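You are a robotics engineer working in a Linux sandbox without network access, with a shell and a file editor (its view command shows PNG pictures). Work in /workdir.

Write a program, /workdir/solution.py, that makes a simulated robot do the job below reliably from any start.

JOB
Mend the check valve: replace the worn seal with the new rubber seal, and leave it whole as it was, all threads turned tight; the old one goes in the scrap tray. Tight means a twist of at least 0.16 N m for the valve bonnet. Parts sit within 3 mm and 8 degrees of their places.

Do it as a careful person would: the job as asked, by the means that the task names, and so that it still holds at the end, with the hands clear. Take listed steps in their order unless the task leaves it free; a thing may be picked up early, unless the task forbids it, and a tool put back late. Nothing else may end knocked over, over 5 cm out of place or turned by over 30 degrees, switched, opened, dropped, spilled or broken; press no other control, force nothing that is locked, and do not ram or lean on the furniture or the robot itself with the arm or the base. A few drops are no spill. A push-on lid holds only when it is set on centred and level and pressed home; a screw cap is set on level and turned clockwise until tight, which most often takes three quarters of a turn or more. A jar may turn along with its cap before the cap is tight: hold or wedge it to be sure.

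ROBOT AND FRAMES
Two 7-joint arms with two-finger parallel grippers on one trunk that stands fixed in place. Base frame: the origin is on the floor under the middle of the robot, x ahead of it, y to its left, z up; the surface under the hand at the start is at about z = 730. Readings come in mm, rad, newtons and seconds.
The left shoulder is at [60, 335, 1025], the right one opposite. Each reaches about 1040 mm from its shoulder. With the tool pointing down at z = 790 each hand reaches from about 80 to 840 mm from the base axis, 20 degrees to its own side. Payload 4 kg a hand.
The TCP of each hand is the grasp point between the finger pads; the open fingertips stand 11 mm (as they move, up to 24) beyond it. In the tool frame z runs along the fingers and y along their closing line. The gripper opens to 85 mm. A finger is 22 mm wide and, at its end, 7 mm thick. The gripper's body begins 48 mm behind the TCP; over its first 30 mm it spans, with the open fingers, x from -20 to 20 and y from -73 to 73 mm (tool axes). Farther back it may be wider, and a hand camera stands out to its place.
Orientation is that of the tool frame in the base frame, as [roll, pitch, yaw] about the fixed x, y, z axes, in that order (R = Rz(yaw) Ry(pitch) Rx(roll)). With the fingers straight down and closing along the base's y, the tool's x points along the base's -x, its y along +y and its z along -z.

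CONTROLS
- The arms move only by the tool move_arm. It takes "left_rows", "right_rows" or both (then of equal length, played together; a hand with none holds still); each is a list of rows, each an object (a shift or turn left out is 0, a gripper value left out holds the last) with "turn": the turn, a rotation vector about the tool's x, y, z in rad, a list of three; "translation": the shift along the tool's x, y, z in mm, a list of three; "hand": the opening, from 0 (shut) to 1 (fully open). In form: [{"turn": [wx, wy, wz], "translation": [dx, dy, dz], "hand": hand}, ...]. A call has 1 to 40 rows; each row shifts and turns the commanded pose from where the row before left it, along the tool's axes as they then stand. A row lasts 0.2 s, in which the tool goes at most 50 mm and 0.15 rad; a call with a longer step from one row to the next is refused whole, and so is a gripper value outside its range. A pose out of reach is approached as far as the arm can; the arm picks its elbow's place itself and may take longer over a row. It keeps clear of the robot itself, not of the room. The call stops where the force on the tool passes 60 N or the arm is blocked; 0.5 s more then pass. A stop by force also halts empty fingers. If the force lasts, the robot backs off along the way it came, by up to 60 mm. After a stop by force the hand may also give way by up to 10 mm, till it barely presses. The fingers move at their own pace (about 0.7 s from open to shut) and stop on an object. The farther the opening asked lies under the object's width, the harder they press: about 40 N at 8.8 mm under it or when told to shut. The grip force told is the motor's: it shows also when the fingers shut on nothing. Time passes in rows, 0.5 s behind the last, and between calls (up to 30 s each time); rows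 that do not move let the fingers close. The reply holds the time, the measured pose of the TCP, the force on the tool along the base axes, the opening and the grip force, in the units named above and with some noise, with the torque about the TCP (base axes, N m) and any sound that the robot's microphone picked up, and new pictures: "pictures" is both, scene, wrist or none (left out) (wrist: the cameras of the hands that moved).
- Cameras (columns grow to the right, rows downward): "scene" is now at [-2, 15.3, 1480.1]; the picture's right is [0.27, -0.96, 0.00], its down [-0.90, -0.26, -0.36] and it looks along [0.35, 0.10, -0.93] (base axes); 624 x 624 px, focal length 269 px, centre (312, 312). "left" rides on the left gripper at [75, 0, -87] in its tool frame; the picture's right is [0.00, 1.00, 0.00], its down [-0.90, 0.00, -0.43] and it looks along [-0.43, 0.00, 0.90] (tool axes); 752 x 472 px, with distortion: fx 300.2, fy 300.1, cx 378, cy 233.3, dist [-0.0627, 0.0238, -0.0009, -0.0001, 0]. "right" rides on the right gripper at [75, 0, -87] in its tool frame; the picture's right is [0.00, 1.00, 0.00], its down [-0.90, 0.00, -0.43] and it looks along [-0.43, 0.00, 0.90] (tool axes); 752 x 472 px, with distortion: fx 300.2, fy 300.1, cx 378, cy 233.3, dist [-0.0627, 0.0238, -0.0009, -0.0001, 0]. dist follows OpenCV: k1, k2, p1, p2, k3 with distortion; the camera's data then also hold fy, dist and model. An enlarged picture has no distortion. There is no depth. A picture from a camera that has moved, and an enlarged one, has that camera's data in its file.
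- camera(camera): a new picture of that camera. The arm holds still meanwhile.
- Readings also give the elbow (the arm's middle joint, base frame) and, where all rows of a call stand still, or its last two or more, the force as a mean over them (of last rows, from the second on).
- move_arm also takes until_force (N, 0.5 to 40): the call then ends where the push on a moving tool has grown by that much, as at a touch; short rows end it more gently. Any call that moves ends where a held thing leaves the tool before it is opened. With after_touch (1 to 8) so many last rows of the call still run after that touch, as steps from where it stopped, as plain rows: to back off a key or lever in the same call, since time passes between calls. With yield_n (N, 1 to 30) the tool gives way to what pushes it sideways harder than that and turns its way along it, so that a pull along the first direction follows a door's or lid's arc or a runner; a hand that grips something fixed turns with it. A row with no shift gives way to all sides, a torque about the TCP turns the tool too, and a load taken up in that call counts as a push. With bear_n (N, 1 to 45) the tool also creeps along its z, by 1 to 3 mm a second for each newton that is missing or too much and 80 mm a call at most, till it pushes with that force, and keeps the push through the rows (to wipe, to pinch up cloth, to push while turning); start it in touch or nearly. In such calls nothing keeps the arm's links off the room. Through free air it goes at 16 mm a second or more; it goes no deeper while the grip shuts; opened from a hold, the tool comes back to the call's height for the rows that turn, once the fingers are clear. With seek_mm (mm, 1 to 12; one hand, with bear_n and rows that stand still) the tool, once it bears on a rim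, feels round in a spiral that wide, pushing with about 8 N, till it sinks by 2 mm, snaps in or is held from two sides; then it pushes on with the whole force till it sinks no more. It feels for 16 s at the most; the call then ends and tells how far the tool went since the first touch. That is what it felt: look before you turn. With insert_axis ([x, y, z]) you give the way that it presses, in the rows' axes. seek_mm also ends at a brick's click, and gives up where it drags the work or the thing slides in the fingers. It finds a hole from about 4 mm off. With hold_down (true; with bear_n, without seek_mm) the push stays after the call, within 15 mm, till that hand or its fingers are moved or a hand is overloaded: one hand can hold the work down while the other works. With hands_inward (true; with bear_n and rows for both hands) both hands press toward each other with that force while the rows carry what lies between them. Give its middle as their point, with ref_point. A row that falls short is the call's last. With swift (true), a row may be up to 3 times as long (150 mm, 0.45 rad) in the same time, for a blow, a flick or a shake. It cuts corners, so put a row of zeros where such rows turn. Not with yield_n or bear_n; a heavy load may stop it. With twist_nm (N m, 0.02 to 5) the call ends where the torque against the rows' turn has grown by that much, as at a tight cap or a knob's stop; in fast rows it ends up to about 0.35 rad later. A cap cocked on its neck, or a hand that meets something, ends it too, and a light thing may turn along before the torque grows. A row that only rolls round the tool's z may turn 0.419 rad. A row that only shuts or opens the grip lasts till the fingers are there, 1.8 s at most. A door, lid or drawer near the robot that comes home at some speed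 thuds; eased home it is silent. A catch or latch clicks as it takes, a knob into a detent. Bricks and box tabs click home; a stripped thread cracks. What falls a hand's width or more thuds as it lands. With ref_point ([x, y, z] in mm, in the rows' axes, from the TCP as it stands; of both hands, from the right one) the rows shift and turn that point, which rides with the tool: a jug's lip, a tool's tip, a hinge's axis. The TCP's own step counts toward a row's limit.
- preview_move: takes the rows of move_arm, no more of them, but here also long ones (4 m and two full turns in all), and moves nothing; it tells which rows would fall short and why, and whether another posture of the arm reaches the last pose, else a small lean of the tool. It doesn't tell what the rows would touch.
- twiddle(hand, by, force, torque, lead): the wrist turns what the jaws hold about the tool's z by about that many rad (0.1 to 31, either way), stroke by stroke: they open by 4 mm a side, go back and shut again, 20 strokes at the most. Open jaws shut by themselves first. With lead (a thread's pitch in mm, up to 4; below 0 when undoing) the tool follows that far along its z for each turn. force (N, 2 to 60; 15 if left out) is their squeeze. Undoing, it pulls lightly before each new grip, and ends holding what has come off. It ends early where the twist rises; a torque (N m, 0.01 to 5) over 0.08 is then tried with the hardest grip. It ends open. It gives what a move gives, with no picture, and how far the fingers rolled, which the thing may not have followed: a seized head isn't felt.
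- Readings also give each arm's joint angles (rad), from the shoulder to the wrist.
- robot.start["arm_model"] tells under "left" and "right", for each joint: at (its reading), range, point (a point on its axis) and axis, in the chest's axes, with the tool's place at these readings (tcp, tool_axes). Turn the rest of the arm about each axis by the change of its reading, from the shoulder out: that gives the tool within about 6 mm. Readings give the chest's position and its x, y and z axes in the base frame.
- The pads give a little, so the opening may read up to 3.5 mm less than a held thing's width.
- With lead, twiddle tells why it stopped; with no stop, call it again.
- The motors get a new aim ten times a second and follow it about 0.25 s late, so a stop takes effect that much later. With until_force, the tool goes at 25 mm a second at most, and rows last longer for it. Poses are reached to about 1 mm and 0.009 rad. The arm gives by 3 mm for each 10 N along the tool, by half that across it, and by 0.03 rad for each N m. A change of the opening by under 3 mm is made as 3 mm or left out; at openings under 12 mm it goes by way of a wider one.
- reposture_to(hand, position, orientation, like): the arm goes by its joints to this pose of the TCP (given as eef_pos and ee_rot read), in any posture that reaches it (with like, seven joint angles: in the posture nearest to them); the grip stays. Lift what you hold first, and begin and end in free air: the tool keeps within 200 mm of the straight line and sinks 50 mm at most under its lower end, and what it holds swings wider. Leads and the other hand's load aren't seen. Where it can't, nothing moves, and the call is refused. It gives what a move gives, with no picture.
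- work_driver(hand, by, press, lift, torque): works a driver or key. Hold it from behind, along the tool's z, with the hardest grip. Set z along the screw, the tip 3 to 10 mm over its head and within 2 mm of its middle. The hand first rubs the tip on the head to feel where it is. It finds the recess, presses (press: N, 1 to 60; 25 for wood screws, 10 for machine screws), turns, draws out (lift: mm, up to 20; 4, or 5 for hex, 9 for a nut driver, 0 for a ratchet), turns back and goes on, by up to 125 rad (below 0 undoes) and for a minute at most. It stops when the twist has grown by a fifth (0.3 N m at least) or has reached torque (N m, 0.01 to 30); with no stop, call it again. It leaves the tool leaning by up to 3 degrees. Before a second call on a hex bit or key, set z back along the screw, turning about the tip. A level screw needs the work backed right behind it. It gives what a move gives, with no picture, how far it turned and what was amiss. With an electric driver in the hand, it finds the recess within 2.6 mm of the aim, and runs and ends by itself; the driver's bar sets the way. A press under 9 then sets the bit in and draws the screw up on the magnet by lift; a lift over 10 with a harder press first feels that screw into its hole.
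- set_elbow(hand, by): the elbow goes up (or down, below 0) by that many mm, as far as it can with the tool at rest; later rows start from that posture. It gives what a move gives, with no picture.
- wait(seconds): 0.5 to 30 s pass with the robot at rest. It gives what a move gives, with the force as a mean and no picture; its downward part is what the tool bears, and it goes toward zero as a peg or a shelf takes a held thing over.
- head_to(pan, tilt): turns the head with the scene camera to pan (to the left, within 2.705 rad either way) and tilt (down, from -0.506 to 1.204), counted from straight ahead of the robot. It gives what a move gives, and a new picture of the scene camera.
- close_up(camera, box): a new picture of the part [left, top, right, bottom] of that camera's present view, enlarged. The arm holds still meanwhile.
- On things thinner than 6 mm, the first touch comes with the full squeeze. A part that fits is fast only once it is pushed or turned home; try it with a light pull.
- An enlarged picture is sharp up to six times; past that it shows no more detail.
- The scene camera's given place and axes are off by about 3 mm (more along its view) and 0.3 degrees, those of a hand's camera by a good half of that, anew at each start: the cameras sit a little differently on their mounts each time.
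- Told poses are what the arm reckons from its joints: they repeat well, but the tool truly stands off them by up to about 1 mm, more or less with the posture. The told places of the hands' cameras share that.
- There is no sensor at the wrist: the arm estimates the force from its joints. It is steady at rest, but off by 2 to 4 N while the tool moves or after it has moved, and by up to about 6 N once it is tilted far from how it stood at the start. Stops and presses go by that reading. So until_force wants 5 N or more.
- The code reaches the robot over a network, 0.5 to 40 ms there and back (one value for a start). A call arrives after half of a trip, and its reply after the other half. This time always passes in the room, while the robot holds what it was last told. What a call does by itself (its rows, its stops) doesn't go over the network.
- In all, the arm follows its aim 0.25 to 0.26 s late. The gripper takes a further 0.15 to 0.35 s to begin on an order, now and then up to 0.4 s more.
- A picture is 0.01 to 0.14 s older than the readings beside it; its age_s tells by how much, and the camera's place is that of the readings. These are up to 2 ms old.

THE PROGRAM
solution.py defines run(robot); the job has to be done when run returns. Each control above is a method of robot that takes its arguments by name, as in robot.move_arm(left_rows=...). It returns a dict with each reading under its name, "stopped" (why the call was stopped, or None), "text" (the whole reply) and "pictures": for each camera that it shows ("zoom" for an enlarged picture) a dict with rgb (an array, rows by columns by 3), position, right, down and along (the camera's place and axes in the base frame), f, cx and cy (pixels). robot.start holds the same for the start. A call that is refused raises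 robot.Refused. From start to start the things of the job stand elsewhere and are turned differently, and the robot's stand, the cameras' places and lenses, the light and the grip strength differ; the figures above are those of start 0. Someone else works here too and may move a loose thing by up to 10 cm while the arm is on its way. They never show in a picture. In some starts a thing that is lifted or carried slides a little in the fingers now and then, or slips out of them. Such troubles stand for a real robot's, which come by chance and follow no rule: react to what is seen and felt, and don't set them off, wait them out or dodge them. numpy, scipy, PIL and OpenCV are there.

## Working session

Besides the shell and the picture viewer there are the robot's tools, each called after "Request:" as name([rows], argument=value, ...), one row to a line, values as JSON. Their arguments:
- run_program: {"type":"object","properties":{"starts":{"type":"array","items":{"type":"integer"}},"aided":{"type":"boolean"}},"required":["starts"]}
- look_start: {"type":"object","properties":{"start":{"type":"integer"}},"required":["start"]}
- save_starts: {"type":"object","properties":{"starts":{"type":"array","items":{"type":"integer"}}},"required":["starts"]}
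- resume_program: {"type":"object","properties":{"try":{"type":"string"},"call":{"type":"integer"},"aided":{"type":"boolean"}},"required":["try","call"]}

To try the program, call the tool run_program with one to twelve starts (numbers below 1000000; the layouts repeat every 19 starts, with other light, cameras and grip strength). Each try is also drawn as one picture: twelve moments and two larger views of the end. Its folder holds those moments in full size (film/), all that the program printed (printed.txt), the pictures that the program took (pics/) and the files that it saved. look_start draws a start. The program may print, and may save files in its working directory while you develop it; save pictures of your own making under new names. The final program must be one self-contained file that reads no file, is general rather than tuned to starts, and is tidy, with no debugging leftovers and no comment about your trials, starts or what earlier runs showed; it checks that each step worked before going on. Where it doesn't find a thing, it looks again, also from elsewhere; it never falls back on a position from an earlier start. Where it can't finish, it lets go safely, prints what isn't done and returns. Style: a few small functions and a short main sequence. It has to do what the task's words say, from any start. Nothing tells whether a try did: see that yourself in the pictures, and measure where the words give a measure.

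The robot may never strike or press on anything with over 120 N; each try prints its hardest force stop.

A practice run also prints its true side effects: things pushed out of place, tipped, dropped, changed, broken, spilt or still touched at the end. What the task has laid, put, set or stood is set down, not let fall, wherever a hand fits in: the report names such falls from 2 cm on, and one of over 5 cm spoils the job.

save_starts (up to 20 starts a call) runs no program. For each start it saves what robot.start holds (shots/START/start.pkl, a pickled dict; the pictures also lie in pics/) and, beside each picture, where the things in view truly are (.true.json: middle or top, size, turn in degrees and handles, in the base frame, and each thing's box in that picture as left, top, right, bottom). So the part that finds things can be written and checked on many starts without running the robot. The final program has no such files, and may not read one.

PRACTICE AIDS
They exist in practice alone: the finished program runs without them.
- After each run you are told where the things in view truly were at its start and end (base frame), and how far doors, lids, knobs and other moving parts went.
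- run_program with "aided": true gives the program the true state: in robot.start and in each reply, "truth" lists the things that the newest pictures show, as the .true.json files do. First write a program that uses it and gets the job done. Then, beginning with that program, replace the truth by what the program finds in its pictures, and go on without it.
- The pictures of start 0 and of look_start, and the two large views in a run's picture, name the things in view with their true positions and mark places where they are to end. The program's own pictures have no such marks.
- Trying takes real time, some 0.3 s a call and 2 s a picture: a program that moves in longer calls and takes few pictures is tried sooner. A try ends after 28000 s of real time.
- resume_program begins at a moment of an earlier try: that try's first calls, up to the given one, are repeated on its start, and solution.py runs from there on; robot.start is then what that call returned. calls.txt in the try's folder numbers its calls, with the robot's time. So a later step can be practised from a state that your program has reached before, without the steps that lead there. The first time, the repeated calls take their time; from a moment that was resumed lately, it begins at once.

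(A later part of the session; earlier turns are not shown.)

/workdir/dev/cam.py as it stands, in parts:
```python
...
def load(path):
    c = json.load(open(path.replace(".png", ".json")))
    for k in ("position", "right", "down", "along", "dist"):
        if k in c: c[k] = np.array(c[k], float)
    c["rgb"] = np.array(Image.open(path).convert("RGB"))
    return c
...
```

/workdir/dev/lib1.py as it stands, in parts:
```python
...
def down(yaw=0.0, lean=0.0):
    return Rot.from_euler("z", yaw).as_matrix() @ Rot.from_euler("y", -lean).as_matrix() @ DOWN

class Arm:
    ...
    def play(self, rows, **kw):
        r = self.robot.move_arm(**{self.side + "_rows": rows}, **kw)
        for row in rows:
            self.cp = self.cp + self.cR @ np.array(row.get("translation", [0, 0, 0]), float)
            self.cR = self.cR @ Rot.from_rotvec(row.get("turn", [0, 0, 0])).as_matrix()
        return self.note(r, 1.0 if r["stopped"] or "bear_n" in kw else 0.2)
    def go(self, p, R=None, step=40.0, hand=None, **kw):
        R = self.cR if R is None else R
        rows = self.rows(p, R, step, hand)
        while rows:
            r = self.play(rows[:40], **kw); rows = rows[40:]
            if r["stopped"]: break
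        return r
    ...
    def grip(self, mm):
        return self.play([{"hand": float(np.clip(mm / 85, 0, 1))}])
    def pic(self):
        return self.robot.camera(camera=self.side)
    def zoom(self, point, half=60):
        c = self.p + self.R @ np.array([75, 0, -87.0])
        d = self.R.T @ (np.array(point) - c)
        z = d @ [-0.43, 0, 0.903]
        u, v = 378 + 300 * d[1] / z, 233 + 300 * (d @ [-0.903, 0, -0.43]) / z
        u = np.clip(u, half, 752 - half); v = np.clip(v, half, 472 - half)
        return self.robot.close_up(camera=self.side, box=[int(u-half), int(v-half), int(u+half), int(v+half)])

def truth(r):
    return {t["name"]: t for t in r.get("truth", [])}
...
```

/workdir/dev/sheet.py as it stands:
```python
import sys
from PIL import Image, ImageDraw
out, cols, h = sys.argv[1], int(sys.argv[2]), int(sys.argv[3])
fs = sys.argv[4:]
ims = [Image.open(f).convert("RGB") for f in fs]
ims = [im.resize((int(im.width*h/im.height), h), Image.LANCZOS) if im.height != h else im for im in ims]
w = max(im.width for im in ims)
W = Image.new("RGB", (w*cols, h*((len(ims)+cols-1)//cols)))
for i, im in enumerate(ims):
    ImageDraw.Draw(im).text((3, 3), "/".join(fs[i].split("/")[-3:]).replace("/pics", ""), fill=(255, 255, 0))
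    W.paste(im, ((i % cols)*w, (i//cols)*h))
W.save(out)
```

```bash
cd /workdir; cat runs/009_start1/printed.txt | sed -e 's/rot \[[^]]*\] //' -e 's/; the commanded.*//' | cut -c1-200;  python3 dev/sheet.py pics/a.png 3 320 $(ls runs/009_start1/pics/*zoom.png | tail -5); tail -1 runs/009_start1/calls.txt
```

```text
grip t 225.9 p [344.9, -72.2, 755.0] F [0.0, -1.0, 1.4] T [0.1, -0.04, -0.06] w 29.6 5.5 j7 1.501 stop None []
   truth rubber seal [345.0, -73.0, 735.0] yaw -135.0 tilt 0 [730.0, 739.0]
lift t 227.4 p [344.6, -72.7, 875.5] F [0.3, -0.4, -0.2] T [0.07, 0.02, -0.03] w 29.6 5.1 j7 1.747 stop None []
   truth rubber seal [345.0, -73.0, 855.0] yaw -135.0 tilt 0 [850.0, 860.0]
over t 228.8 p [460.5, -50.5, 875.5] F [0.3, 0.9, 2.2] T [-0.28, -0.01, -0.02] w 29.6 5.6 j7 1.955 stop None []
   truth rubber seal [461.0, -51.0, 855.0] yaw -135.0 tilt 0 [850.0, 859.0]
850 t 230.2 p [459.8, -51.1, 850.3] F [1.4, 0.7, 1.9] T [-0.15, 0.11, -0.1] w 38.9 31.4 j7 1.918 stop None []
   truth rubber seal [460.0, -51.0, 830.0] yaw -135.0 tilt 0 [826.0, 835.0]
832 t 231.1 p [460.3, -50.3, 831.6] F [1.4, -0.5, 0.3] T [-0.05, 0.14, -0.08] w 40.3 34.1 j7 1.899 stop None []
   truth rubber seal [461.0, -51.0, 812.0] yaw -135.0 tilt 0 [808.0, 817.0]
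touch t 233.7 p [460.1, -49.8, 822.0] F [0.8, 0.6, 1.2] T [-0.11, 0.04, 0.03] w 40.3 33.8 j7 1.888 stop stopped in row 10 (right hand): the force on the tool changed by as much as was asked
   truth rubber seal [460.0, -50.0, 803.0] yaw -135.0 tilt 0 [798.0, 807.0]
36 t 235.0 p [460.1, -49.8, 822.0] F [0.9, 0.8, 0.9] T [-0.17, 0.07, 0.04] w 40.3 18.3 j7 1.888 stop None []
   truth rubber seal [460.0, -50.0, 803.0] yaw -135.0 tilt 0 [798.0, 807.0]
41 t 236.4 p [460.0, -49.8, 821.9] F [0.4, 0.6, 0.6] T [-0.16, 0.0, 0.04] w 41.2 0.1 j7 1.895 stop None []
   truth rubber seal [460.0, -50.0, 802.0] yaw -135.0 tilt 0 [798.0, 807.0]
50 t 237.5 p [460.0, -49.8, 822.0] F [0.4, 0.6, 0.4] T [-0.13, 0.02, 0.02] w 49.9 0.0 j7 1.895 stop None []
   truth rubber seal [460.0, -50.0, 802.0] yaw -135.0 tilt 0 [798.0, 807.0]
regrip t 239.5 p [459.9, -50.2, 822.0] F [-0.1, 1.0, 1.5] T [-0.14, -0.1, 0.03] w 40.3 33.5 j7 1.897 stop None []
   truth rubber seal [460.0, -50.0, 803.0] yaw -135.0 tilt 0 [798.0, 807.0]
lift 828 t 240.4 p [460.4, -50.0, 827.9] F [-0.2, -0.2, 0.5] T [-0.03, -0.14, 0.02] w 40.3 34.3 j7 1.904 stop None []
   truth rubber seal [461.0, -51.0, 809.0] yaw -135.0 tilt 0 [804.0, 813.0]
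lift 838 t 241.5 p [460.1, -50.5, 837.7] F [1.1, 1.3, 0.1] T [-0.26, 0.13, -0.1] w 40.3 33.9 j7 1.915 stop None []
   truth rubber seal [460.0, -51.0, 818.0] yaw -135.0 tilt 0 [814.0, 823.0]
lift 848 t 242.7 p [460.4, -50.6, 848.1] F [1.1, 0.3, -1.8] T [-0.09, 0.07, -0.07] w 40.3 33.4 j7 1.927 stop None []
   truth rubber seal [461.0, -51.0, 829.0] yaw -135.0 tilt 0 [824.0, 834.0]
lift 858 t 244.4 p [460.0, -50.3, 857.7] F [1.1, -0.1, 0.7] T [-0.08, 0.1, -0.06] w 28.7 9.1 j7 1.932 stop None []
   truth rubber seal [460.0, -51.0, 835.0] yaw -135.0 tilt 1 [830.0, 839.0]
lift 868 t 245.2 p [459.9, -50.1, 863.3] F [0.7, 0.3, 0.8] T [-0.08, 0.1, -0.13] w 28.1 0.1 j7 1.937 stop stopped in row 2 (right hand): the held thing left the tool
   truth rubber seal [460.0, -45.0, 805.0] yaw -118.0 tilt 8 [797.0, 813.0]
lift 878 t 246.5 p [459.4, -50.3, 878.3] F [-0.3, -0.8, -0.3] T [0.0, -0.08, -0.11] w 28.1 0.1 j7 1.957 stop None []
   truth rubber seal [460.0, -45.0, 805.0] yaw -118.0 tilt 7 [797.0, 813.0]
835 t 248.0 p [460.1, -50.0, 835.2] F [0.4, 1.1, 2.2] T [-0.22, -0.05, -0.07] w 28.4 0.2 j7 1.915 stop None []
   truth rubber seal [460.0, -45.0, 805.0] yaw -118.0 tilt 5 [799.0, 812.0]
touch t 249.4 p [460.2, -50.1, 834.5] F [0.1, 0.5, 1.7] T [-0.19, -0.08, -0.11] w 28.4 0.1 j7 1.915 stop stopped in row 4 (right hand): the force on the tool changed by as much as was asked
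   truth rubber seal [461.0, -45.0, 806.0] yaw -118.0 tilt 1 [802.0, 811.0]
50 t 250.6 p [460.2, -50.1, 834.5] F [0.4, 0.7, 0.9] T [-0.17, -0.07, -0.08] w 50.5 0.0 j7 1.915 stop None []
   truth rubber seal [461.0, -45.0, 805.0] yaw -118.0 tilt 8 [797.0, 813.0]
grip t 255.9 p [369.8, 30.1, 754.7] F [-0.3, -1.2, 1.5] T [-0.06, -0.17, -0.16] w 38.0 29.0 j7 1.569 stop None []
   truth valve disc [370.0, 30.0, 739.0] yaw -90.0 tilt 0 [730.0, 748.0]
   truth valve spring [370.0, 31.0, 753.0] yaw -91.0 tilt 0 [739.0, 767.0]
over t 259.1 p [459.5, -49.7, 867.9] F [0.6, 0.0, 2.1] T [-0.01, 0.14, -0.07] w 38.0 29.1 j7 1.944 stop None []
   truth valve disc [460.0, -50.0, 852.0] yaw -90.0 tilt 0 [843.0, 861.0]
   truth valve spring [460.0, -49.0, 866.0] yaw -91.0 tilt 0 [852.0, 880.0]
touch t 262.5 p [459.8, -49.5, 835.6] F [0.3, -0.2, 2.4] T [-0.15, 0.01, -0.03] w 38.0 28.9 j7 1.918 stop stopped in row 14 (right hand): the force on the tool changed by as much as was asked
   truth valve disc [460.0, -50.0, 820.0] yaw -89.0 tilt 0 [811.0, 829.0]
   truth valve spring [460.0, -49.0, 834.0] yaw -90.0 tilt 0 [820.0, 848.0]
open t 263.8 p [459.8, -49.5, 835.6] F [0.5, 0.1, 1.5] T [-0.12, 0.0, -0.05] w 54.8 0.0 j7 1.918 stop None []
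   truth valve disc [460.0, -50.0, 820.0] yaw -89.0 tilt 1 [810.0, 829.0]
   truth valve spring [460.0, -48.0, 834.0] yaw -90.0 tilt 1 [819.0, 848.0]
grip t 270.2 p [369.0, -199.8, 777.9] F [-1.0, -1.9, 0.3] T [0.07, -0.2, -0.02] w 57.7 34.2 j7 1.805 stop None []
   truth valve bonnet [370.0, -200.0, 770.0] yaw -147.0 tilt 0 [730.0, 811.0]
over t 273.5 p [459.9, -50.3, 907.2] F [0.0, 0.7, -2.7] T [-0.31, -0.11, -0.14] w 57.7 33.8 j7 2.684 stop None []
   truth valve bonnet [460.0, -50.0, 900.0] yaw -100.0 tilt 0 [859.0, 940.0]
low t 276.0 p [460.1, -49.8, 855.9] F [-0.6, 0.3, -1.6] T [0.0, -0.18, -0.04] w 57.7 33.8 j7 2.63 stop None []
   truth valve bonnet [461.0, -50.0, 848.0] yaw -100.0 tilt 0 [808.0, 889.0]
touch t 278.6 p [459.3, -50.2, 841.1] F [0.2, -0.2, 0.0] T [0.09, 0.52, 0.0] w 57.7 34.0 j7 2.615 stop stopped in row 10 (right hand): the force on the tool changed by as much as was asked
   truth valve bonnet [460.0, -50.0, 833.0] yaw -101.0 tilt 0 [793.0, 874.0]
131 278.6 s move_arm
```

View /workdir/pics/a.png

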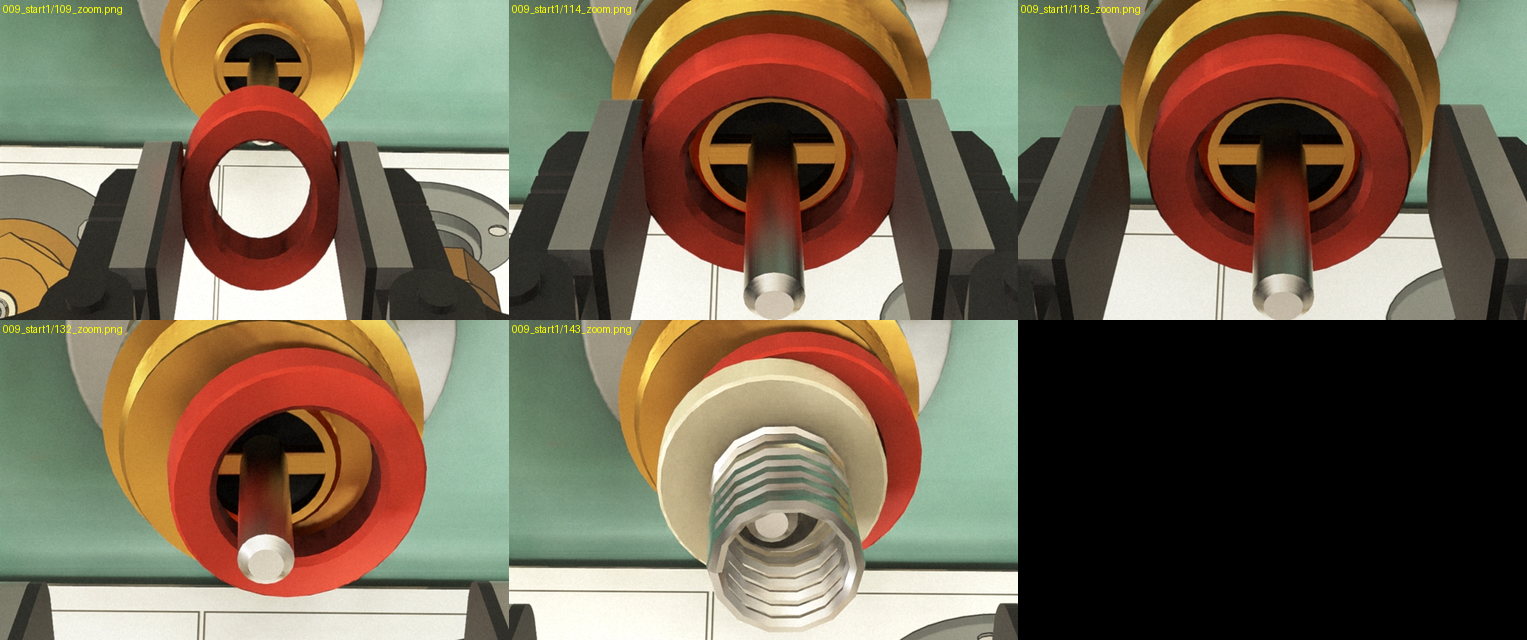

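```bash
cd /workdir; grep -E "bonnet|^lifted|^touch" runs/006_start1/printed.txt | head -4 | cut -c1-220; cd dev; python3 -c "
from cam import *
a=load('../runs/006_start1/pics/027_right.png'); b=load('../runs/006_start1/pics/029_right.png'); 
import glob
c=load(sorted(glob.glob('../runs/005_start1/pics/*right.png'))[-1])
Image.fromarray(np.hstack([c['rgb'][120:,230:530],a['rgb'][120:,230:530],b['rgb'][120:,230:530]])).resize((1800,704)).save('../pics/a.png')"
```

```text
lifted t 158.0 p [460.2, -50.2, 916.6] rot [3.14, -0.002, -2.068] F [-1.6, 0.0, -3.6] T [-0.06, -0.24, -0.15] w 57.7 34.0 j7 2.985 stop None
   truth {'name': 'valve bonnet', 'centre': [461.0, -50.0, 911.0], 'size': [59.0, 59.0, 81.0], 'yaw': -85.0, 'tilt': 0, 'foot_top_z': [871.0, 952.0]}
touch t 163.1 p [370.5, -199.8, 780.8] rot [-3.142, 0.002, 3.139] F [1.0, 0.0, -1.3] T [-0.01, 0.08, -0.01] w 57.7 34.6 j7 1.908 stop stopped in row 4 (right hand): the force on the tool changed by as much as was asked; 
   truth {'name': 'valve bonnet', 'centre': [370.0, -200.0, 770.0], 'size': [59.0, 59.0, 81.0], 'yaw': -146.0, 'tilt': 0, 'foot_top_z': [730.0, 811.0]}
```

View /workdir/pics/a.png

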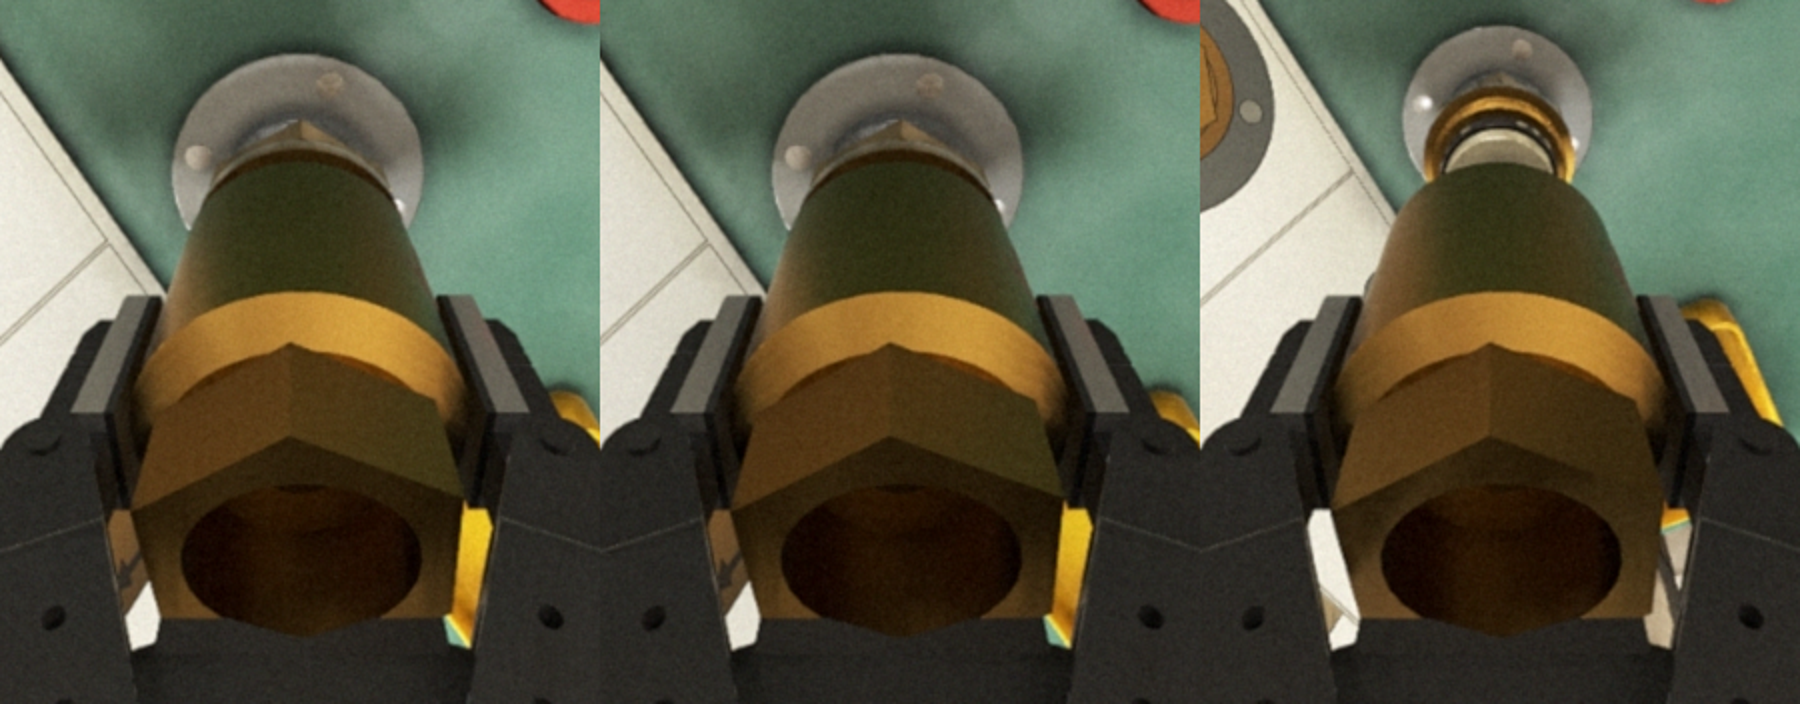

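```bash
cd /workdir/dev; cat > e7.py <<'EOF'
def run(robot):
    L, A = Arm(robot, "left"), Arm(robot, "right")
    A.pic()
    V = np.array([460., -50., 0])
    def log(tag):
        t = truth(A.r)["worn seal"]
        print(tag, "z", A.p[2], "w", A.width, A.r["right_finger_force"], "ring", t["centre"], t["tilt"], "offset %.1f" % (A.p[2] - sum(t["foot_top_z"]) / 2 + 4.5), (A.r["stopped"] or "")[:70])
    for w, step in [(30, 45), (36, 45), (33, 45), (0, 45), (24, 45), (39, 45), (30, 12), (36, 12), (33, 22)]:
        print("---", w, step)
        t = truth(A.r)["worn seal"]
        A.go([t["centre"][0], t["centre"][1], 840], down(), hand=55/85)
        A.go([t["centre"][0], t["centre"][1], 822], down())
        A.grip(w); log("grip")
        A.go(V + [0, 0, 835], down()); 
        A.go(V + [0, 0, 880], down(), step=step); log("lift")
        if w in (0, 24): A.zoom(A.p + [0, 0, -18], 60)
        A.play([{}] * 4); log("wait")
        A.go(V + [0, 0, 842], down(), step=15); log("down")
        A.go(V + [0, 0, 822], down(), step=4, until_force=10); log("seat")
        A.grip(55); log("open")
EOF
cat lib1.py e7.py > ../solution.py
```

```text
(no output)
```

Request:
resume_program(try="runs/007_start1", call=62, aided=true)

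```text
start 1: the program ran to its end; ended at 292 s after 84 calls; force stops 0; side effects: none; picture: runs/010_start1/film.png
truly, at the start (base frame, mm): rubber seal middle [345.0, -73.0, 734.0], turned -133.0 degrees; valve spring middle [460.0, -50.0, 830.0], turned -90.0 degrees; valve bonnet middle [460.0, -50.0, 827.0], turned -90.0 degrees; scrap top [450.0, 150.0, 734.0], turned -90.0 degrees; scrap tray middle [450.0, 150.0, 744.0], turned -90.0 degrees; check valve leaflet middle [623.0, -16.0, 863.0], turned -91.0 degrees
truly, at the end (base frame, mm): rubber seal middle [345.0, -73.0, 734.0], turned -133.0 degrees; valve disc middle [370.0, 30.0, 739.0], turned -90.0 degrees; valve spring middle [370.0, 30.0, 753.0], turned -90.0 degrees; valve bonnet middle [370.0, -200.0, 770.0], turned -147.0 degrees; worn seal middle [460.0, -50.0, 802.0], turned -84.0 degrees; scrap top [450.0, 150.0, 734.0], turned -90.0 degrees; check valve leaflet middle [623.0, -16.0, 863.0], turned -91.0 degrees; scrap tray middle [450.0, 150.0, 744.0], turned -90.0 degrees; press lid middle [594.0, -366.0, 759.0], turned 4.0 degrees
: the held thing left the tool; the comma
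seat z 841.5 w 8.1 33.3 ring [459.0, -49.0, 804.0] 3 offset 42.0 stopped in row 3 (right hand): the force on the tool changed by as muc
open z 841.5 w 55.1 0.1 ring [459.0, -49.0, 804.0] 3 offset 42.0 
--- 24 45
grip z 821.7 w 42.0 34.4 ring [459.0, -49.0, 804.0] 3 offset 22.2 
lift z 880.2 w 26.7 10.3 ring [460.0, -51.0, 859.0] 2 offset 26.2 
wait z 880.1 w 26.7 9.7 ring [460.0, -51.0, 859.0] 2 offset 26.1 
down z 841.9 w 38.3 34.6 ring [460.0, -51.0, 821.0] 2 offset 24.9 
seat z 823.2 w 42.0 33.5 ring [460.0, -50.0, 803.0] 1 offset 24.7 
open z 821.6 w 54.8 0.0 ring [460.0, -50.0, 802.0] 0 offset 23.6 
--- 39 45
grip z 821.3 w 42.0 9.3 ring [460.0, -50.0, 803.0] 0 offset 23.3 
lift z 880.2 w 38.9 1.4 ring [459.0, -50.0, 858.0] 1 offset 27.2 
wait z 879.8 w 38.9 0.6 ring [459.0, -50.0, 857.0] 1 offset 27.3 
down z 841.6 w 41.2 7.1 ring [460.0, -51.0, 819.0] 1 offset 27.1 
seat z 824.6 w 42.0 10.2 ring [460.0, -50.0, 802.0] 0 offset 26.6 
open z 824.5 w 55.1 0.1 ring [460.0, -50.0, 802.0] 0 offset 26.5 
--- 30 12
grip z 821.0 w 41.5 33.8 ring [460.0, -50.0, 803.0] 0 offset 23.0 
lift z 877.2 w 33.9 0.0 ring [459.0, -50.0, 846.0] 0 offset 35.7 stopped in row 4 (right hand): the held thing left the tool; the comma
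wait z 877.0 w 29.6 0.1 ring [466.0, -51.0, 805.0] 8 offset 76.5 
down z 841.8 w 29.6 0.0 ring [466.0, -51.0, 805.0] 8 offset 41.3 
seat z 834.6 w 29.9 0.1 ring [466.0, -51.0, 806.0] 5 offset 33.6 stopped in row 5 (right hand): the force on the tool changed by as muc
open z 834.6 w 54.8 0.1 ring [466.0, -51.0, 805.0] 8 offset 34.1 
--- 36 12
grip z 821.8 w 42.0 20.2 ring [466.0, -51.0, 806.0] 10 offset 20.8 
lift z 872.1 w 35.7 2.3 ring [460.0, -50.0, 853.0] 10 offset 24.1 stopped in row 4 (right hand): the held thing left the tool; the comma
wait z 872.5 w 35.7 2.0 ring [460.0, -51.0, 853.0] 10 offset 24.0 
down z 841.6 w 40.3 14.9 ring [460.0, -50.0, 823.0] 10 offset 23.1 
seat z 822.7 w 41.5 22.9 ring [460.0, -50.0, 804.0] 4 offset 23.2 
open z 821.4 w 54.8 0.1 ring [460.0, -50.0, 802.0] 0 offset 23.4 
--- 33 22
grip z 821.4 w 41.5 33.4 ring [460.0, -50.0, 803.0] 0 offset 23.4 
lift z 880.0 w 31.9 3.5 ring [460.0, -50.0, 858.0] 1 offset 26.5 
wait z 879.6 w 31.9 3.2 ring [460.0, -50.0, 857.0] 1 offset 27.1 
down z 841.6 w 39.7 23.9 ring [460.0, -51.0, 820.0] 1 offset 26.1 
seat z 823.9 w 41.5 34.0 ring [460.0, -50.0, 803.0] 1 offset 25.9 
open z 823.9 w 55.7 0.0 ring [460.0, -50.0, 802.0] 0 offset 25.9
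```

```bash
cd /workdir; cat runs/010_start1/printed.txt
```

```text
--- 30 45
grip z 821.9 w 42.0 34.0 ring [460.0, -50.0, 803.0] 0 offset 23.9 
lift z 880.1 w 31.6 5.3 ring [460.0, -50.0, 857.0] 0 offset 27.1 
wait z 879.8 w 31.6 4.6 ring [460.0, -50.0, 857.0] 0 offset 27.3 
down z 841.5 w 39.7 26.7 ring [460.0, -51.0, 820.0] 1 offset 26.5 
seat z 823.7 w 42.0 33.2 ring [460.0, -50.0, 803.0] 0 offset 25.7 
open z 823.7 w 54.8 0.1 ring [460.0, -51.0, 802.0] 0 offset 25.7 
--- 36 45
grip z 821.5 w 42.0 20.4 ring [460.0, -51.0, 803.0] 1 offset 23.0 
lift z 879.7 w 40.9 2.1 ring [460.0, -53.0, 805.0] 7 offset 79.2 stopped in row 2 (right hand): the held thing left the tool; the comma
wait z 879.4 w 36.0 0.0 ring [459.0, -52.0, 804.0] 5 offset 79.9 
down z 841.9 w 36.0 0.1 ring [459.0, -52.0, 804.0] 5 offset 42.4 
seat z 830.0 w 36.0 0.2 ring [460.0, -52.0, 804.0] 5 offset 30.0 stopped in row 5 (right hand): the force on the tool changed by as muc
open z 830.0 w 55.1 0.0 ring [460.0, -52.0, 804.0] 5 offset 30.0 
--- 33 45
grip z 822.5 w 42.0 34.0 ring [460.0, -54.0, 807.0] 1 offset 20.0 
lift z 879.6 w 33.6 0.1 ring [460.0, -49.0, 804.0] 4 offset 80.1 stopped in row 1 (right hand): the held thing left the tool; the comma
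wait z 879.7 w 33.6 0.1 ring [460.0, -50.0, 802.0] 0 offset 81.7 
down z 841.6 w 33.6 0.0 ring [460.0, -50.0, 802.0] 0 offset 43.6 
seat z 831.0 w 23.2 0.1 ring [460.0, -50.0, 802.0] 0 offset 33.0 stopped in row 5 (right hand): the force on the tool changed by as muc
open z 829.6 w 55.7 0.0 ring [460.0, -50.0, 802.0] 0 offset 31.6 
--- 0 45
grip z 821.1 w 42.0 33.4 ring [460.0, -51.0, 803.0] 0 offset 23.1 
lift z 879.8 w 22.3 30.1 ring [460.0, -50.0, 855.0] 1 offset 28.8 
wait z 879.8 w 22.3 30.1 ring [460.0, -50.0, 855.0] 1 offset 28.8 
down z 841.5 w 14.8 0.4 ring [459.0, -48.0, 804.0] 6 offset 41.5 stopped in row 3 (right hand): the held thing left the tool; the comma
seat z 841.5 w 8.1 33.3 ring [459.0, -49.0, 804.0] 3 offset 42.0 stopped in row 3 (right hand): the force on the tool changed by as muc
open z 841.5 w 55.1 0.1 ring [459.0, -49.0, 804.0] 3 offset 42.0 
--- 24 45
grip z 821.7 w 42.0 34.4 ring [459.0, -49.0, 804.0] 3 offset 22.2 
lift z 880.2 w 26.7 10.3 ring [460.0, -51.0, 859.0] 2 offset 26.2 
wait z 880.1 w 26.7 9.7 ring [460.0, -51.0, 859.0] 2 offset 26.1 
down z 841.9 w 38.3 34.6 ring [460.0, -51.0, 821.0] 2 offset 24.9 
seat z 823.2 w 42.0 33.5 ring [460.0, -50.0, 803.0] 1 offset 24.7 
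open z 821.6 w 54.8 0.0 ring [460.0, -50.0, 802.0] 0 offset 23.6 
--- 39 45
grip z 821.3 w 42.0 9.3 ring [460.0, -50.0, 803.0] 0 offset 23.3 
lift z 880.2 w 38.9 1.4 ring [459.0, -50.0, 858.0] 1 offset 27.2 
wait z 879.8 w 38.9 0.6 ring [459.0, -50.0, 857.0] 1 offset 27.3 
down z 841.6 w 41.2 7.1 ring [460.0, -51.0, 819.0] 1 offset 27.1 
seat z 824.6 w 42.0 10.2 ring [460.0, -50.0, 802.0] 0 offset 26.6 
open z 824.5 w 55.1 0.1 ring [460.0, -50.0, 802.0] 0 offset 26.5 
--- 30 12
grip z 821.0 w 41.5 33.8 ring [460.0, -50.0, 803.0] 0 offset 23.0 
lift z 877.2 w 33.9 0.0 ring [459.0, -50.0, 846.0] 0 offset 35.7 stopped in row 4 (right hand): the held thing left the tool; the comma
wait z 877.0 w 29.6 0.1 ring [466.0, -51.0, 805.0] 8 offset 76.5 
down z 841.8 w 29.6 0.0 ring [466.0, -51.0, 805.0] 8 offset 41.3 
seat z 834.6 w 29.9 0.1 ring [466.0, -51.0, 806.0] 5 offset 33.6 stopped in row 5 (right hand): the force on the tool changed by as muc
open z 834.6 w 54.8 0.1 ring [466.0, -51.0, 805.0] 8 offset 34.1 
--- 36 12
grip z 821.8 w 42.0 20.2 ring [466.0, -51.0, 806.0] 10 offset 20.8 
lift z 872.1 w 35.7 2.3 ring [460.0, -50.0, 853.0] 10 offset 24.1 stopped in row 4 (right hand): the held thing left the tool; the comma
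wait z 872.5 w 35.7 2.0 ring [460.0, -51.0, 853.0] 10 offset 24.0 
down z 841.6 w 40.3 14.9 ring [460.0, -50.0, 823.0] 10 offset 23.1 
seat z 822.7 w 41.5 22.9 ring [460.0, -50.0, 804.0] 4 offset 23.2 
open z 821.4 w 54.8 0.1 ring [460.0, -50.0, 802.0] 0 offset 23.4 
--- 33 22
grip z 821.4 w 41.5 33.4 ring [460.0, -50.0, 803.0] 0 offset 23.4 
lift z 880.0 w 31.9 3.5 ring [460.0, -50.0, 858.0] 1 offset 26.5 
wait z 879.6 w 31.9 3.2 ring [460.0, -50.0, 857.0] 1 offset 27.1 
down z 841.6 w 39.7 23.9 ring [460.0, -51.0, 820.0] 1 offset 26.1 
seat z 823.9 w 41.5 34.0 ring [460.0, -50.0, 803.0] 1 offset 25.9 
open z 823.9 w 55.7 0.0 ring [460.0, -50.0, 802.0] 0 offset 25.9 
```

```bash
cd /workdir/dev; cat > e8.py <<'EOF'
def run(robot):
    L, A = Arm(robot, "left"), Arm(robot, "right")
    A.pic()
    V = np.array([460., -50., 0])
    def log(tag):
        t = truth(A.r)["worn seal"]
        print(tag, "z", A.p[2], "F", A.r["right_force"], "w", A.width, A.r["right_finger_force"], "ring", t["centre"], t["tilt"], "offset %.1f" % (A.p[2] - sum(t["foot_top_z"]) / 2 + 4.5), (A.r["stopped"] or "")[:70])
    for light, w, step in [(40.5, 30, 25), (40.5, 30, 50), (40.5, 33, 25), (40, 30, 12), (40, 27, 25), (40, 30, 50), (40, 36, 25), (40, 30, 25), (40, 27, 50), (40, 33, 50)]:
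        print("---", light, w, step)
        t = truth(A.r)["worn seal"]
        A.go([t["centre"][0], t["centre"][1], 822], down(), hand=55/85)
        A.grip(light); log("grip")
        A.go(V + [0, 0, 829], down())
        A.go(V + [0, 7, 829], down())
        A.go(V + [0, 7, 817], down(), step=3, until_force=20); log("press")
        A.grip(w)
        A.go(V + [0, 0, 830], down()); log("centred")
        A.go(V + [0, 0, 879], down(), step=step); log("lift")
        A.go(V + [0, 0, 834], down(), step=15); log("down")
        A.go(V + [0, 0, 822], down(), step=4, until_force=10)
        A.grip(55); log("open")
EOF
cat lib1.py e8.py > ../solution.py
```

```text
(no output)
```

Request:
resume_program(try="runs/007_start1", call=62, aided=true)

```text
start 1: the program ran to its end; ended at 320 s after 111 calls; force stops 0; side effects: none; picture: runs/011_start1/film.png
truly, at the start (base frame, mm): rubber seal middle [345.0, -73.0, 734.0], turned -133.0 degrees; valve spring middle [460.0, -50.0, 830.0], turned -90.0 degrees; valve bonnet middle [460.0, -50.0, 827.0], turned -90.0 degrees; scrap top [450.0, 150.0, 734.0], turned -90.0 degrees; scrap tray middle [450.0, 150.0, 744.0], turned -90.0 degrees; check valve leaflet middle [623.0, -16.0, 863.0], turned -91.0 degrees
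truly, at the end (base frame, mm): rubber seal middle [345.0, -73.0, 734.0], turned -133.0 degrees; valve disc middle [370.0, 30.0, 739.0], turned -90.0 degrees; valve spring middle [370.0, 30.0, 753.0], turned -90.0 degrees; valve bonnet middle [370.0, -200.0, 770.0], turned -147.0 degrees; worn seal middle [460.0, -50.0, 802.0], turned -105.0 degrees; scrap top [450.0, 150.0, 734.0], turned -90.0 degrees; check valve leaflet middle [623.0, -16.0, 863.0], turned -91.0 degrees; scrap tray middle [450.0, 150.0, 744.0], turned -90.0 degrees; press lid middle [594.0, -366.0, 759.0], turned 4.0 degrees
24.3 
down z 833.4 F [0.8, 0.6, 0.7] w 39.7 28.6 ring [461.0, -50.0, 815.0] 11 offset 22.9 
open z 824.2 F [0.5, 0.7, 1.3] w 55.1 0.1 ring [460.0, -50.0, 802.0] 0 offset 26.2 
--- 40 36 25
grip z 822.0 F [-0.8, 1.9, 1.5] w 40.3 0.4 ring [460.0, -50.0, 803.0] 0 offset 24.0 
press z 820.5 F [-1.5, -1.4, 9.6] w 41.2 4.7 ring [460.0, -43.0, 806.0] 5 offset 19.5 
centred z 828.6 F [0.3, 0.2, -0.1] w 41.2 17.5 ring [459.0, -51.0, 814.0] 5 offset 19.6 
lift z 877.2 F [0.9, 0.6, 1.4] w 36.0 0.1 ring [460.0, -50.0, 802.0] 0 offset 79.2 stopped in row 2 (right hand): the held thing left the tool; the comma
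down z 833.8 F [0.1, -1.4, 2.1] w 36.0 0.0 ring [460.0, -50.0, 802.0] 0 offset 35.8 
open z 830.1 F [-0.3, 0.9, 0.2] w 55.1 0.1 ring [460.0, -50.0, 802.0] 0 offset 32.1 
--- 40 30 25
grip z 821.5 F [-0.3, 0.0, 0.5] w 41.2 3.4 ring [460.0, -50.0, 803.0] 0 offset 23.5 
press z 820.5 F [0.8, -0.9, 8.0] w 41.2 2.9 ring [460.0, -43.0, 806.0] 2 offset 19.0 
centred z 828.8 F [-0.3, 0.2, 0.6] w 41.2 29.5 ring [459.0, -51.0, 815.0] 1 offset 18.3 
lift z 878.1 F [0.8, 1.2, 0.6] w 29.9 4.7 ring [459.0, -51.0, 859.0] 1 offset 23.6 
down z 832.7 F [1.6, -0.1, 2.0] w 40.0 29.8 ring [459.0, -51.0, 812.0] 1 offset 25.2 
open z 823.3 F [0.0, 0.1, 0.3] w 54.8 0.0 ring [460.0, -50.0, 802.0] 0 offset 25.3 
--- 40 27 50
grip z 820.6 F [-0.6, -0.4, 0.9] w 40.9 2.1 ring [460.0, -50.0, 803.0] 0 offset 22.6 
press z 820.2 F [-0.7, 0.2, 9.4] w 40.3 2.9 ring [460.0, -43.0, 806.0] 2 offset 18.7 
centred z 827.8 F [1.2, -0.7, -0.2] w 40.3 30.2 ring [459.0, -51.0, 814.0] 1 offset 18.3 
lift z 877.6 F [-0.2, -0.7, 0.7] w 36.8 0.0 ring [460.0, -51.0, 804.0] 5 offset 77.6 stopped in row 1 (right hand): the held thing left the tool; the comma
down z 833.5 F [-0.4, 0.6, 2.5] w 26.7 0.0 ring [460.0, -50.0, 802.0] 0 offset 35.5 
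open z 830.9 F [-1.1, 0.0, 2.1] w 54.8 0.0 ring [460.0, -50.0, 802.0] 0 offset 32.9 
--- 40 33 50
grip z 821.8 F [1.0, 2.2, 1.1] w 40.9 2.8 ring [460.0, -50.0, 803.0] 0 offset 23.8 
press z 820.3 F [-1.0, -0.6, 7.7] w 40.9 2.3 ring [461.0, -44.0, 806.0] 3 offset 18.8 
centred z 828.2 F [-1.1, -1.3, 0.6] w 40.9 30.3 ring [460.0, -50.0, 814.0] 2 offset 19.2 
lift z 878.1 F [-0.1, 0.8, 1.3] w 31.6 3.6 ring [460.0, -51.0, 860.0] 2 offset 22.6 stopped in row 1 (right hand): the held thing left the tool; the comma
down z 833.9 F [0.2, 1.0, 1.2] w 38.9 22.1 ring [461.0, -50.0, 817.0] 2 offset 21.9 
open z 822.0 F [0.3, 1.0, 1.2] w 54.8 0.0 ring [460.0, -50.0, 802.0] 0 offset 24.0
```

```bash
cd /workdir; cat runs/011_start1/printed.txt
```

```text
--- 40.5 30 25
grip z 822.1 F [-0.6, -1.3, -0.3] w 42.0 4.6 ring [460.0, -51.0, 803.0] 0 offset 24.1 
press z 820.2 F [-0.3, -2.1, 9.0] w 42.9 8.8 ring [460.0, -44.0, 805.0] 8 offset 19.7 
centred z 828.7 F [-0.2, 0.1, -0.4] w 42.9 31.2 ring [460.0, -51.0, 814.0] 8 offset 19.7 
lift z 877.7 F [0.4, 0.5, -0.1] w 40.0 0.1 ring [458.0, -51.0, 836.0] 18 offset 45.7 
down z 865.9 F [0.0, 0.1, 0.6] w 29.9 0.1 ring [460.0, -50.0, 802.0] 0 offset 67.9 stopped in row 1 (right hand): the held thing left the tool; the comma
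open z 830.5 F [0.1, 1.3, 1.1] w 54.8 0.0 ring [460.0, -50.0, 802.0] 0 offset 32.5 
--- 40.5 30 50
grip z 821.7 F [1.1, -0.5, 3.4] w 42.0 3.7 ring [460.0, -51.0, 803.0] 0 offset 23.7 
press z 820.1 F [1.1, 0.8, 8.9] w 42.3 7.9 ring [461.0, -44.0, 805.0] 8 offset 19.1 
centred z 828.5 F [1.7, -0.4, -0.7] w 41.5 28.8 ring [460.0, -51.0, 814.0] 2 offset 19.5 
lift z 878.0 F [-0.2, -0.8, 1.1] w 31.3 4.6 ring [460.0, -50.0, 859.0] 2 offset 23.5 
down z 833.2 F [0.4, 0.9, 1.6] w 39.7 29.6 ring [459.0, -50.0, 815.0] 2 offset 22.7 
open z 821.8 F [0.5, -0.8, 1.5] w 55.7 0.1 ring [460.0, -50.0, 802.0] 0 offset 23.8 
--- 40.5 33 25
grip z 821.9 F [1.2, 1.3, 2.0] w 41.5 3.3 ring [460.0, -51.0, 803.0] 0 offset 23.9 
press z 820.2 F [-0.1, 0.1, 6.4] w 41.5 2.3 ring [461.0, -44.0, 806.0] 2 offset 18.7 
centred z 828.6 F [1.6, -0.4, -0.6] w 41.5 0.1 ring [460.0, -50.0, 815.0] 1 offset 18.1 
lift z 878.4 F [0.4, -0.4, -0.6] w 32.5 3.6 ring [460.0, -51.0, 861.0] 1 offset 21.9 stopped in row 2 (right hand): the held thing left the tool; the comma
down z 833.2 F [-0.3, 0.4, 1.7] w 39.7 22.3 ring [460.0, -49.0, 817.0] 1 offset 20.7 
open z 822.1 F [-0.2, 0.1, 0.5] w 55.1 0.2 ring [460.0, -50.0, 802.0] 0 offset 24.1 
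--- 40 30 12
grip z 822.3 F [0.1, 0.2, 0.6] w 41.2 2.6 ring [460.0, -50.0, 803.0] 0 offset 24.3 
press z 820.4 F [-0.5, 0.3, 7.5] w 40.9 1.1 ring [460.0, -43.0, 806.0] 2 offset 18.9 
centred z 827.9 F [0.3, 0.3, 1.4] w 40.9 29.4 ring [460.0, -50.0, 814.0] 2 offset 18.4 
lift z 878.2 F [0.4, -1.3, -0.4] w 30.4 5.0 ring [460.0, -50.0, 859.0] 0 offset 23.2 
down z 833.4 F [0.5, -0.6, 0.4] w 38.9 26.8 ring [459.0, -50.0, 815.0] 0 offset 22.9 
open z 821.3 F [-0.2, 0.3, 0.5] w 54.8 0.0 ring [460.0, -50.0, 802.0] 0 offset 23.3 
--- 40 27 25
grip z 821.3 F [-0.3, 0.3, 0.6] w 40.3 2.1 ring [460.0, -50.0, 802.0] 0 offset 23.3 
press z 820.5 F [1.2, -0.3, 6.9] w 41.2 4.0 ring [461.0, -44.0, 805.0] 6 offset 19.5 
centred z 828.3 F [-0.1, 0.1, -0.5] w 41.2 30.3 ring [460.0, -50.0, 813.0] 6 offset 19.3 
lift z 878.1 F [-0.4, -0.8, 0.4] w 27.5 7.2 ring [460.0, -50.0, 857.0] 2 offset 26.1 
down z 832.8 F [0.3, 0.3, 2.1] w 28.1 0.1 ring [460.0, -45.0, 805.0] 8 offset 32.3 stopped in row 3 (right hand): the held thing left the tool; the comma
open z 831.7 F [0.0, 0.2, 1.2] w 55.1 0.1 ring [460.0, -43.0, 805.0] 8 offset 31.2 
--- 40 30 50
grip z 821.3 F [-0.6, 0.9, 1.9] w 41.5 2.5 ring [460.0, -43.0, 805.0] 9 offset 20.8 
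press z 820.6 F [-1.6, 0.2, 8.7] w 41.2 5.8 ring [460.0, -43.0, 805.0] 8 offset 20.1 
centred z 828.7 F [-0.6, 1.6, 0.0] w 41.2 30.9 ring [460.0, -51.0, 813.0] 8 offset 20.2 
lift z 877.8 F [0.7, 0.2, 1.0] w 31.3 5.1 ring [460.0, -50.0, 858.0] 9 offset 24.3 
down z 833.4 F [0.8, 0.6, 0.7] w 39.7 28.6 ring [461.0, -50.0, 815.0] 11 offset 22.9 
open z 824.2 F [0.5, 0.7, 1.3] w 55.1 0.1 ring [460.0, -50.0, 802.0] 0 offset 26.2 
--- 40 36 25
grip z 822.0 F [-0.8, 1.9, 1.5] w 40.3 0.4 ring [460.0, -50.0, 803.0] 0 offset 24.0 
press z 820.5 F [-1.5, -1.4, 9.6] w 41.2 4.7 ring [460.0, -43.0, 806.0] 5 offset 19.5 
centred z 828.6 F [0.3, 0.2, -0.1] w 41.2 17.5 ring [459.0, -51.0, 814.0] 5 offset 19.6 
lift z 877.2 F [0.9, 0.6, 1.4] w 36.0 0.1 ring [460.0, -50.0, 802.0] 0 offset 79.2 stopped in row 2 (right hand): the held thing left the tool; the comma
down z 833.8 F [0.1, -1.4, 2.1] w 36.0 0.0 ring [460.0, -50.0, 802.0] 0 offset 35.8 
open z 830.1 F [-0.3, 0.9, 0.2] w 55.1 0.1 ring [460.0, -50.0, 802.0] 0 offset 32.1 
--- 40 30 25
grip z 821.5 F [-0.3, 0.0, 0.5] w 41.2 3.4 ring [460.0, -50.0, 803.0] 0 offset 23.5 
press z 820.5 F [0.8, -0.9, 8.0] w 41.2 2.9 ring [460.0, -43.0, 806.0] 2 offset 19.0 
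centred z 828.8 F [-0.3, 0.2, 0.6] w 41.2 29.5 ring [459.0, -51.0, 815.0] 1 offset 18.3 
lift z 878.1 F [0.8, 1.2, 0.6] w 29.9 4.7 ring [459.0, -51.0, 859.0] 1 offset 23.6 
down z 832.7 F [1.6, -0.1, 2.0] w 40.0 29.8 ring [459.0, -51.0, 812.0] 1 offset 25.2 
open z 823.3 F [0.0, 0.1, 0.3] w 54.8 0.0 ring [460.0, -50.0, 802.0] 0 offset 25.3 
--- 40 27 50
grip z 820.6 F [-0.6, -0.4, 0.9] w 40.9 2.1 ring [460.0, -50.0, 803.0] 0 offset 22.6 
press z 820.2 F [-0.7, 0.2, 9.4] w 40.3 2.9 ring [460.0, -43.0, 806.0] 2 offset 18.7 
centred z 827.8 F [1.2, -0.7, -0.2] w 40.3 30.2 ring [459.0, -51.0, 814.0] 1 offset 18.3 
lift z 877.6 F [-0.2, -0.7, 0.7] w 36.8 0.0 ring [460.0, -51.0, 804.0] 5 offset 77.6 stopped in row 1 (right hand): the held thing left the tool; the comma
down z 833.5 F [-0.4, 0.6, 2.5] w 26.7 0.0 ring [460.0, -50.0, 802.0] 0 offset 35.5 
open z 830.9 F [-1.1, 0.0, 2.1] w 54.8 0.0 ring [460.0, -50.0, 802.0] 0 offset 32.9 
--- 40 33 50
grip z 821.8 F [1.0, 2.2, 1.1] w 40.9 2.8 ring [460.0, -50.0, 803.0] 0 offset 23.8 
press z 820.3 F [-1.0, -0.6, 7.7] w 40.9 2.3 ring [461.0, -44.0, 806.0] 3 offset 18.8 
centred z 828.2 F [-1.1, -1.3, 0.6] w 40.9 30.3 ring [460.0, -50.0, 814.0] 2 offset 19.2 
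lift z 878.1 F [-0.1, 0.8, 1.3] w 31.6 3.6 ring [460.0, -51.0, 860.0] 2 offset 22.6 stopped in row 1 (right hand): the held thing left the tool; the comma
down z 833.9 F [0.2, 1.0, 1.2] w 38.9 22.1 ring [461.0, -50.0, 817.0] 2 offset 21.9 
open z 822.0 F [0.3, 1.0, 1.2] w 54.8 0.0 ring [460.0, -50.0, 802.0] 0 offset 24.0 
```

```bash
cd /workdir/dev; cat > e9.py <<'EOF'
def run(robot):
    L, A = Arm(robot, "left"), Arm(robot, "right")
    A.pic()
    V = np.array([460., -50., 0])
    def log(tag):
        t = truth(A.r)["rubber seal"]
        print(tag, "z", A.p[2], "w", A.width, A.r["right_finger_force"], "ring", t["centre"], t["tilt"], "offset %.1f" % (A.p[2] - sum(t["foot_top_z"]) / 2 + 4.5), (A.r["stopped"] or "")[:70])
    A.go(V + [0, 0, 880], down())
    A.go([345, -73, 880], down())
    A.pic()
    for seq in [(30, 24, 15, 24, 30, 33, 36, 39), (36, 36, 30, 24), (33, 33), (30,), (27,), (33,), (36,), (30,), (27,), (39, 35, 30)]:
        print("---", seq)
        t = truth(A.r)["rubber seal"]; S = np.array([t["centre"][0], t["centre"][1], 0])
        A.go(S + [0, 0, 770], down(), hand=55/85)
        A.go(S + [0, 0, 754], down())
        A.grip(seq[0]); log("grip")
        A.go(S + [0, 0, 800], down(), step=25); log("lift")
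        A.go(S + [0, 0, 775], down(), step=25); log("low")
        for w in seq[1:]:
            A.grip(w); log("to %d" % w)
        A.go(S + [0, 0, 762], down(), step=25)
        A.grip(55); log("open")
EOF
cat lib1.py e9.py > ../solution.py
```

```text
(no output)
```

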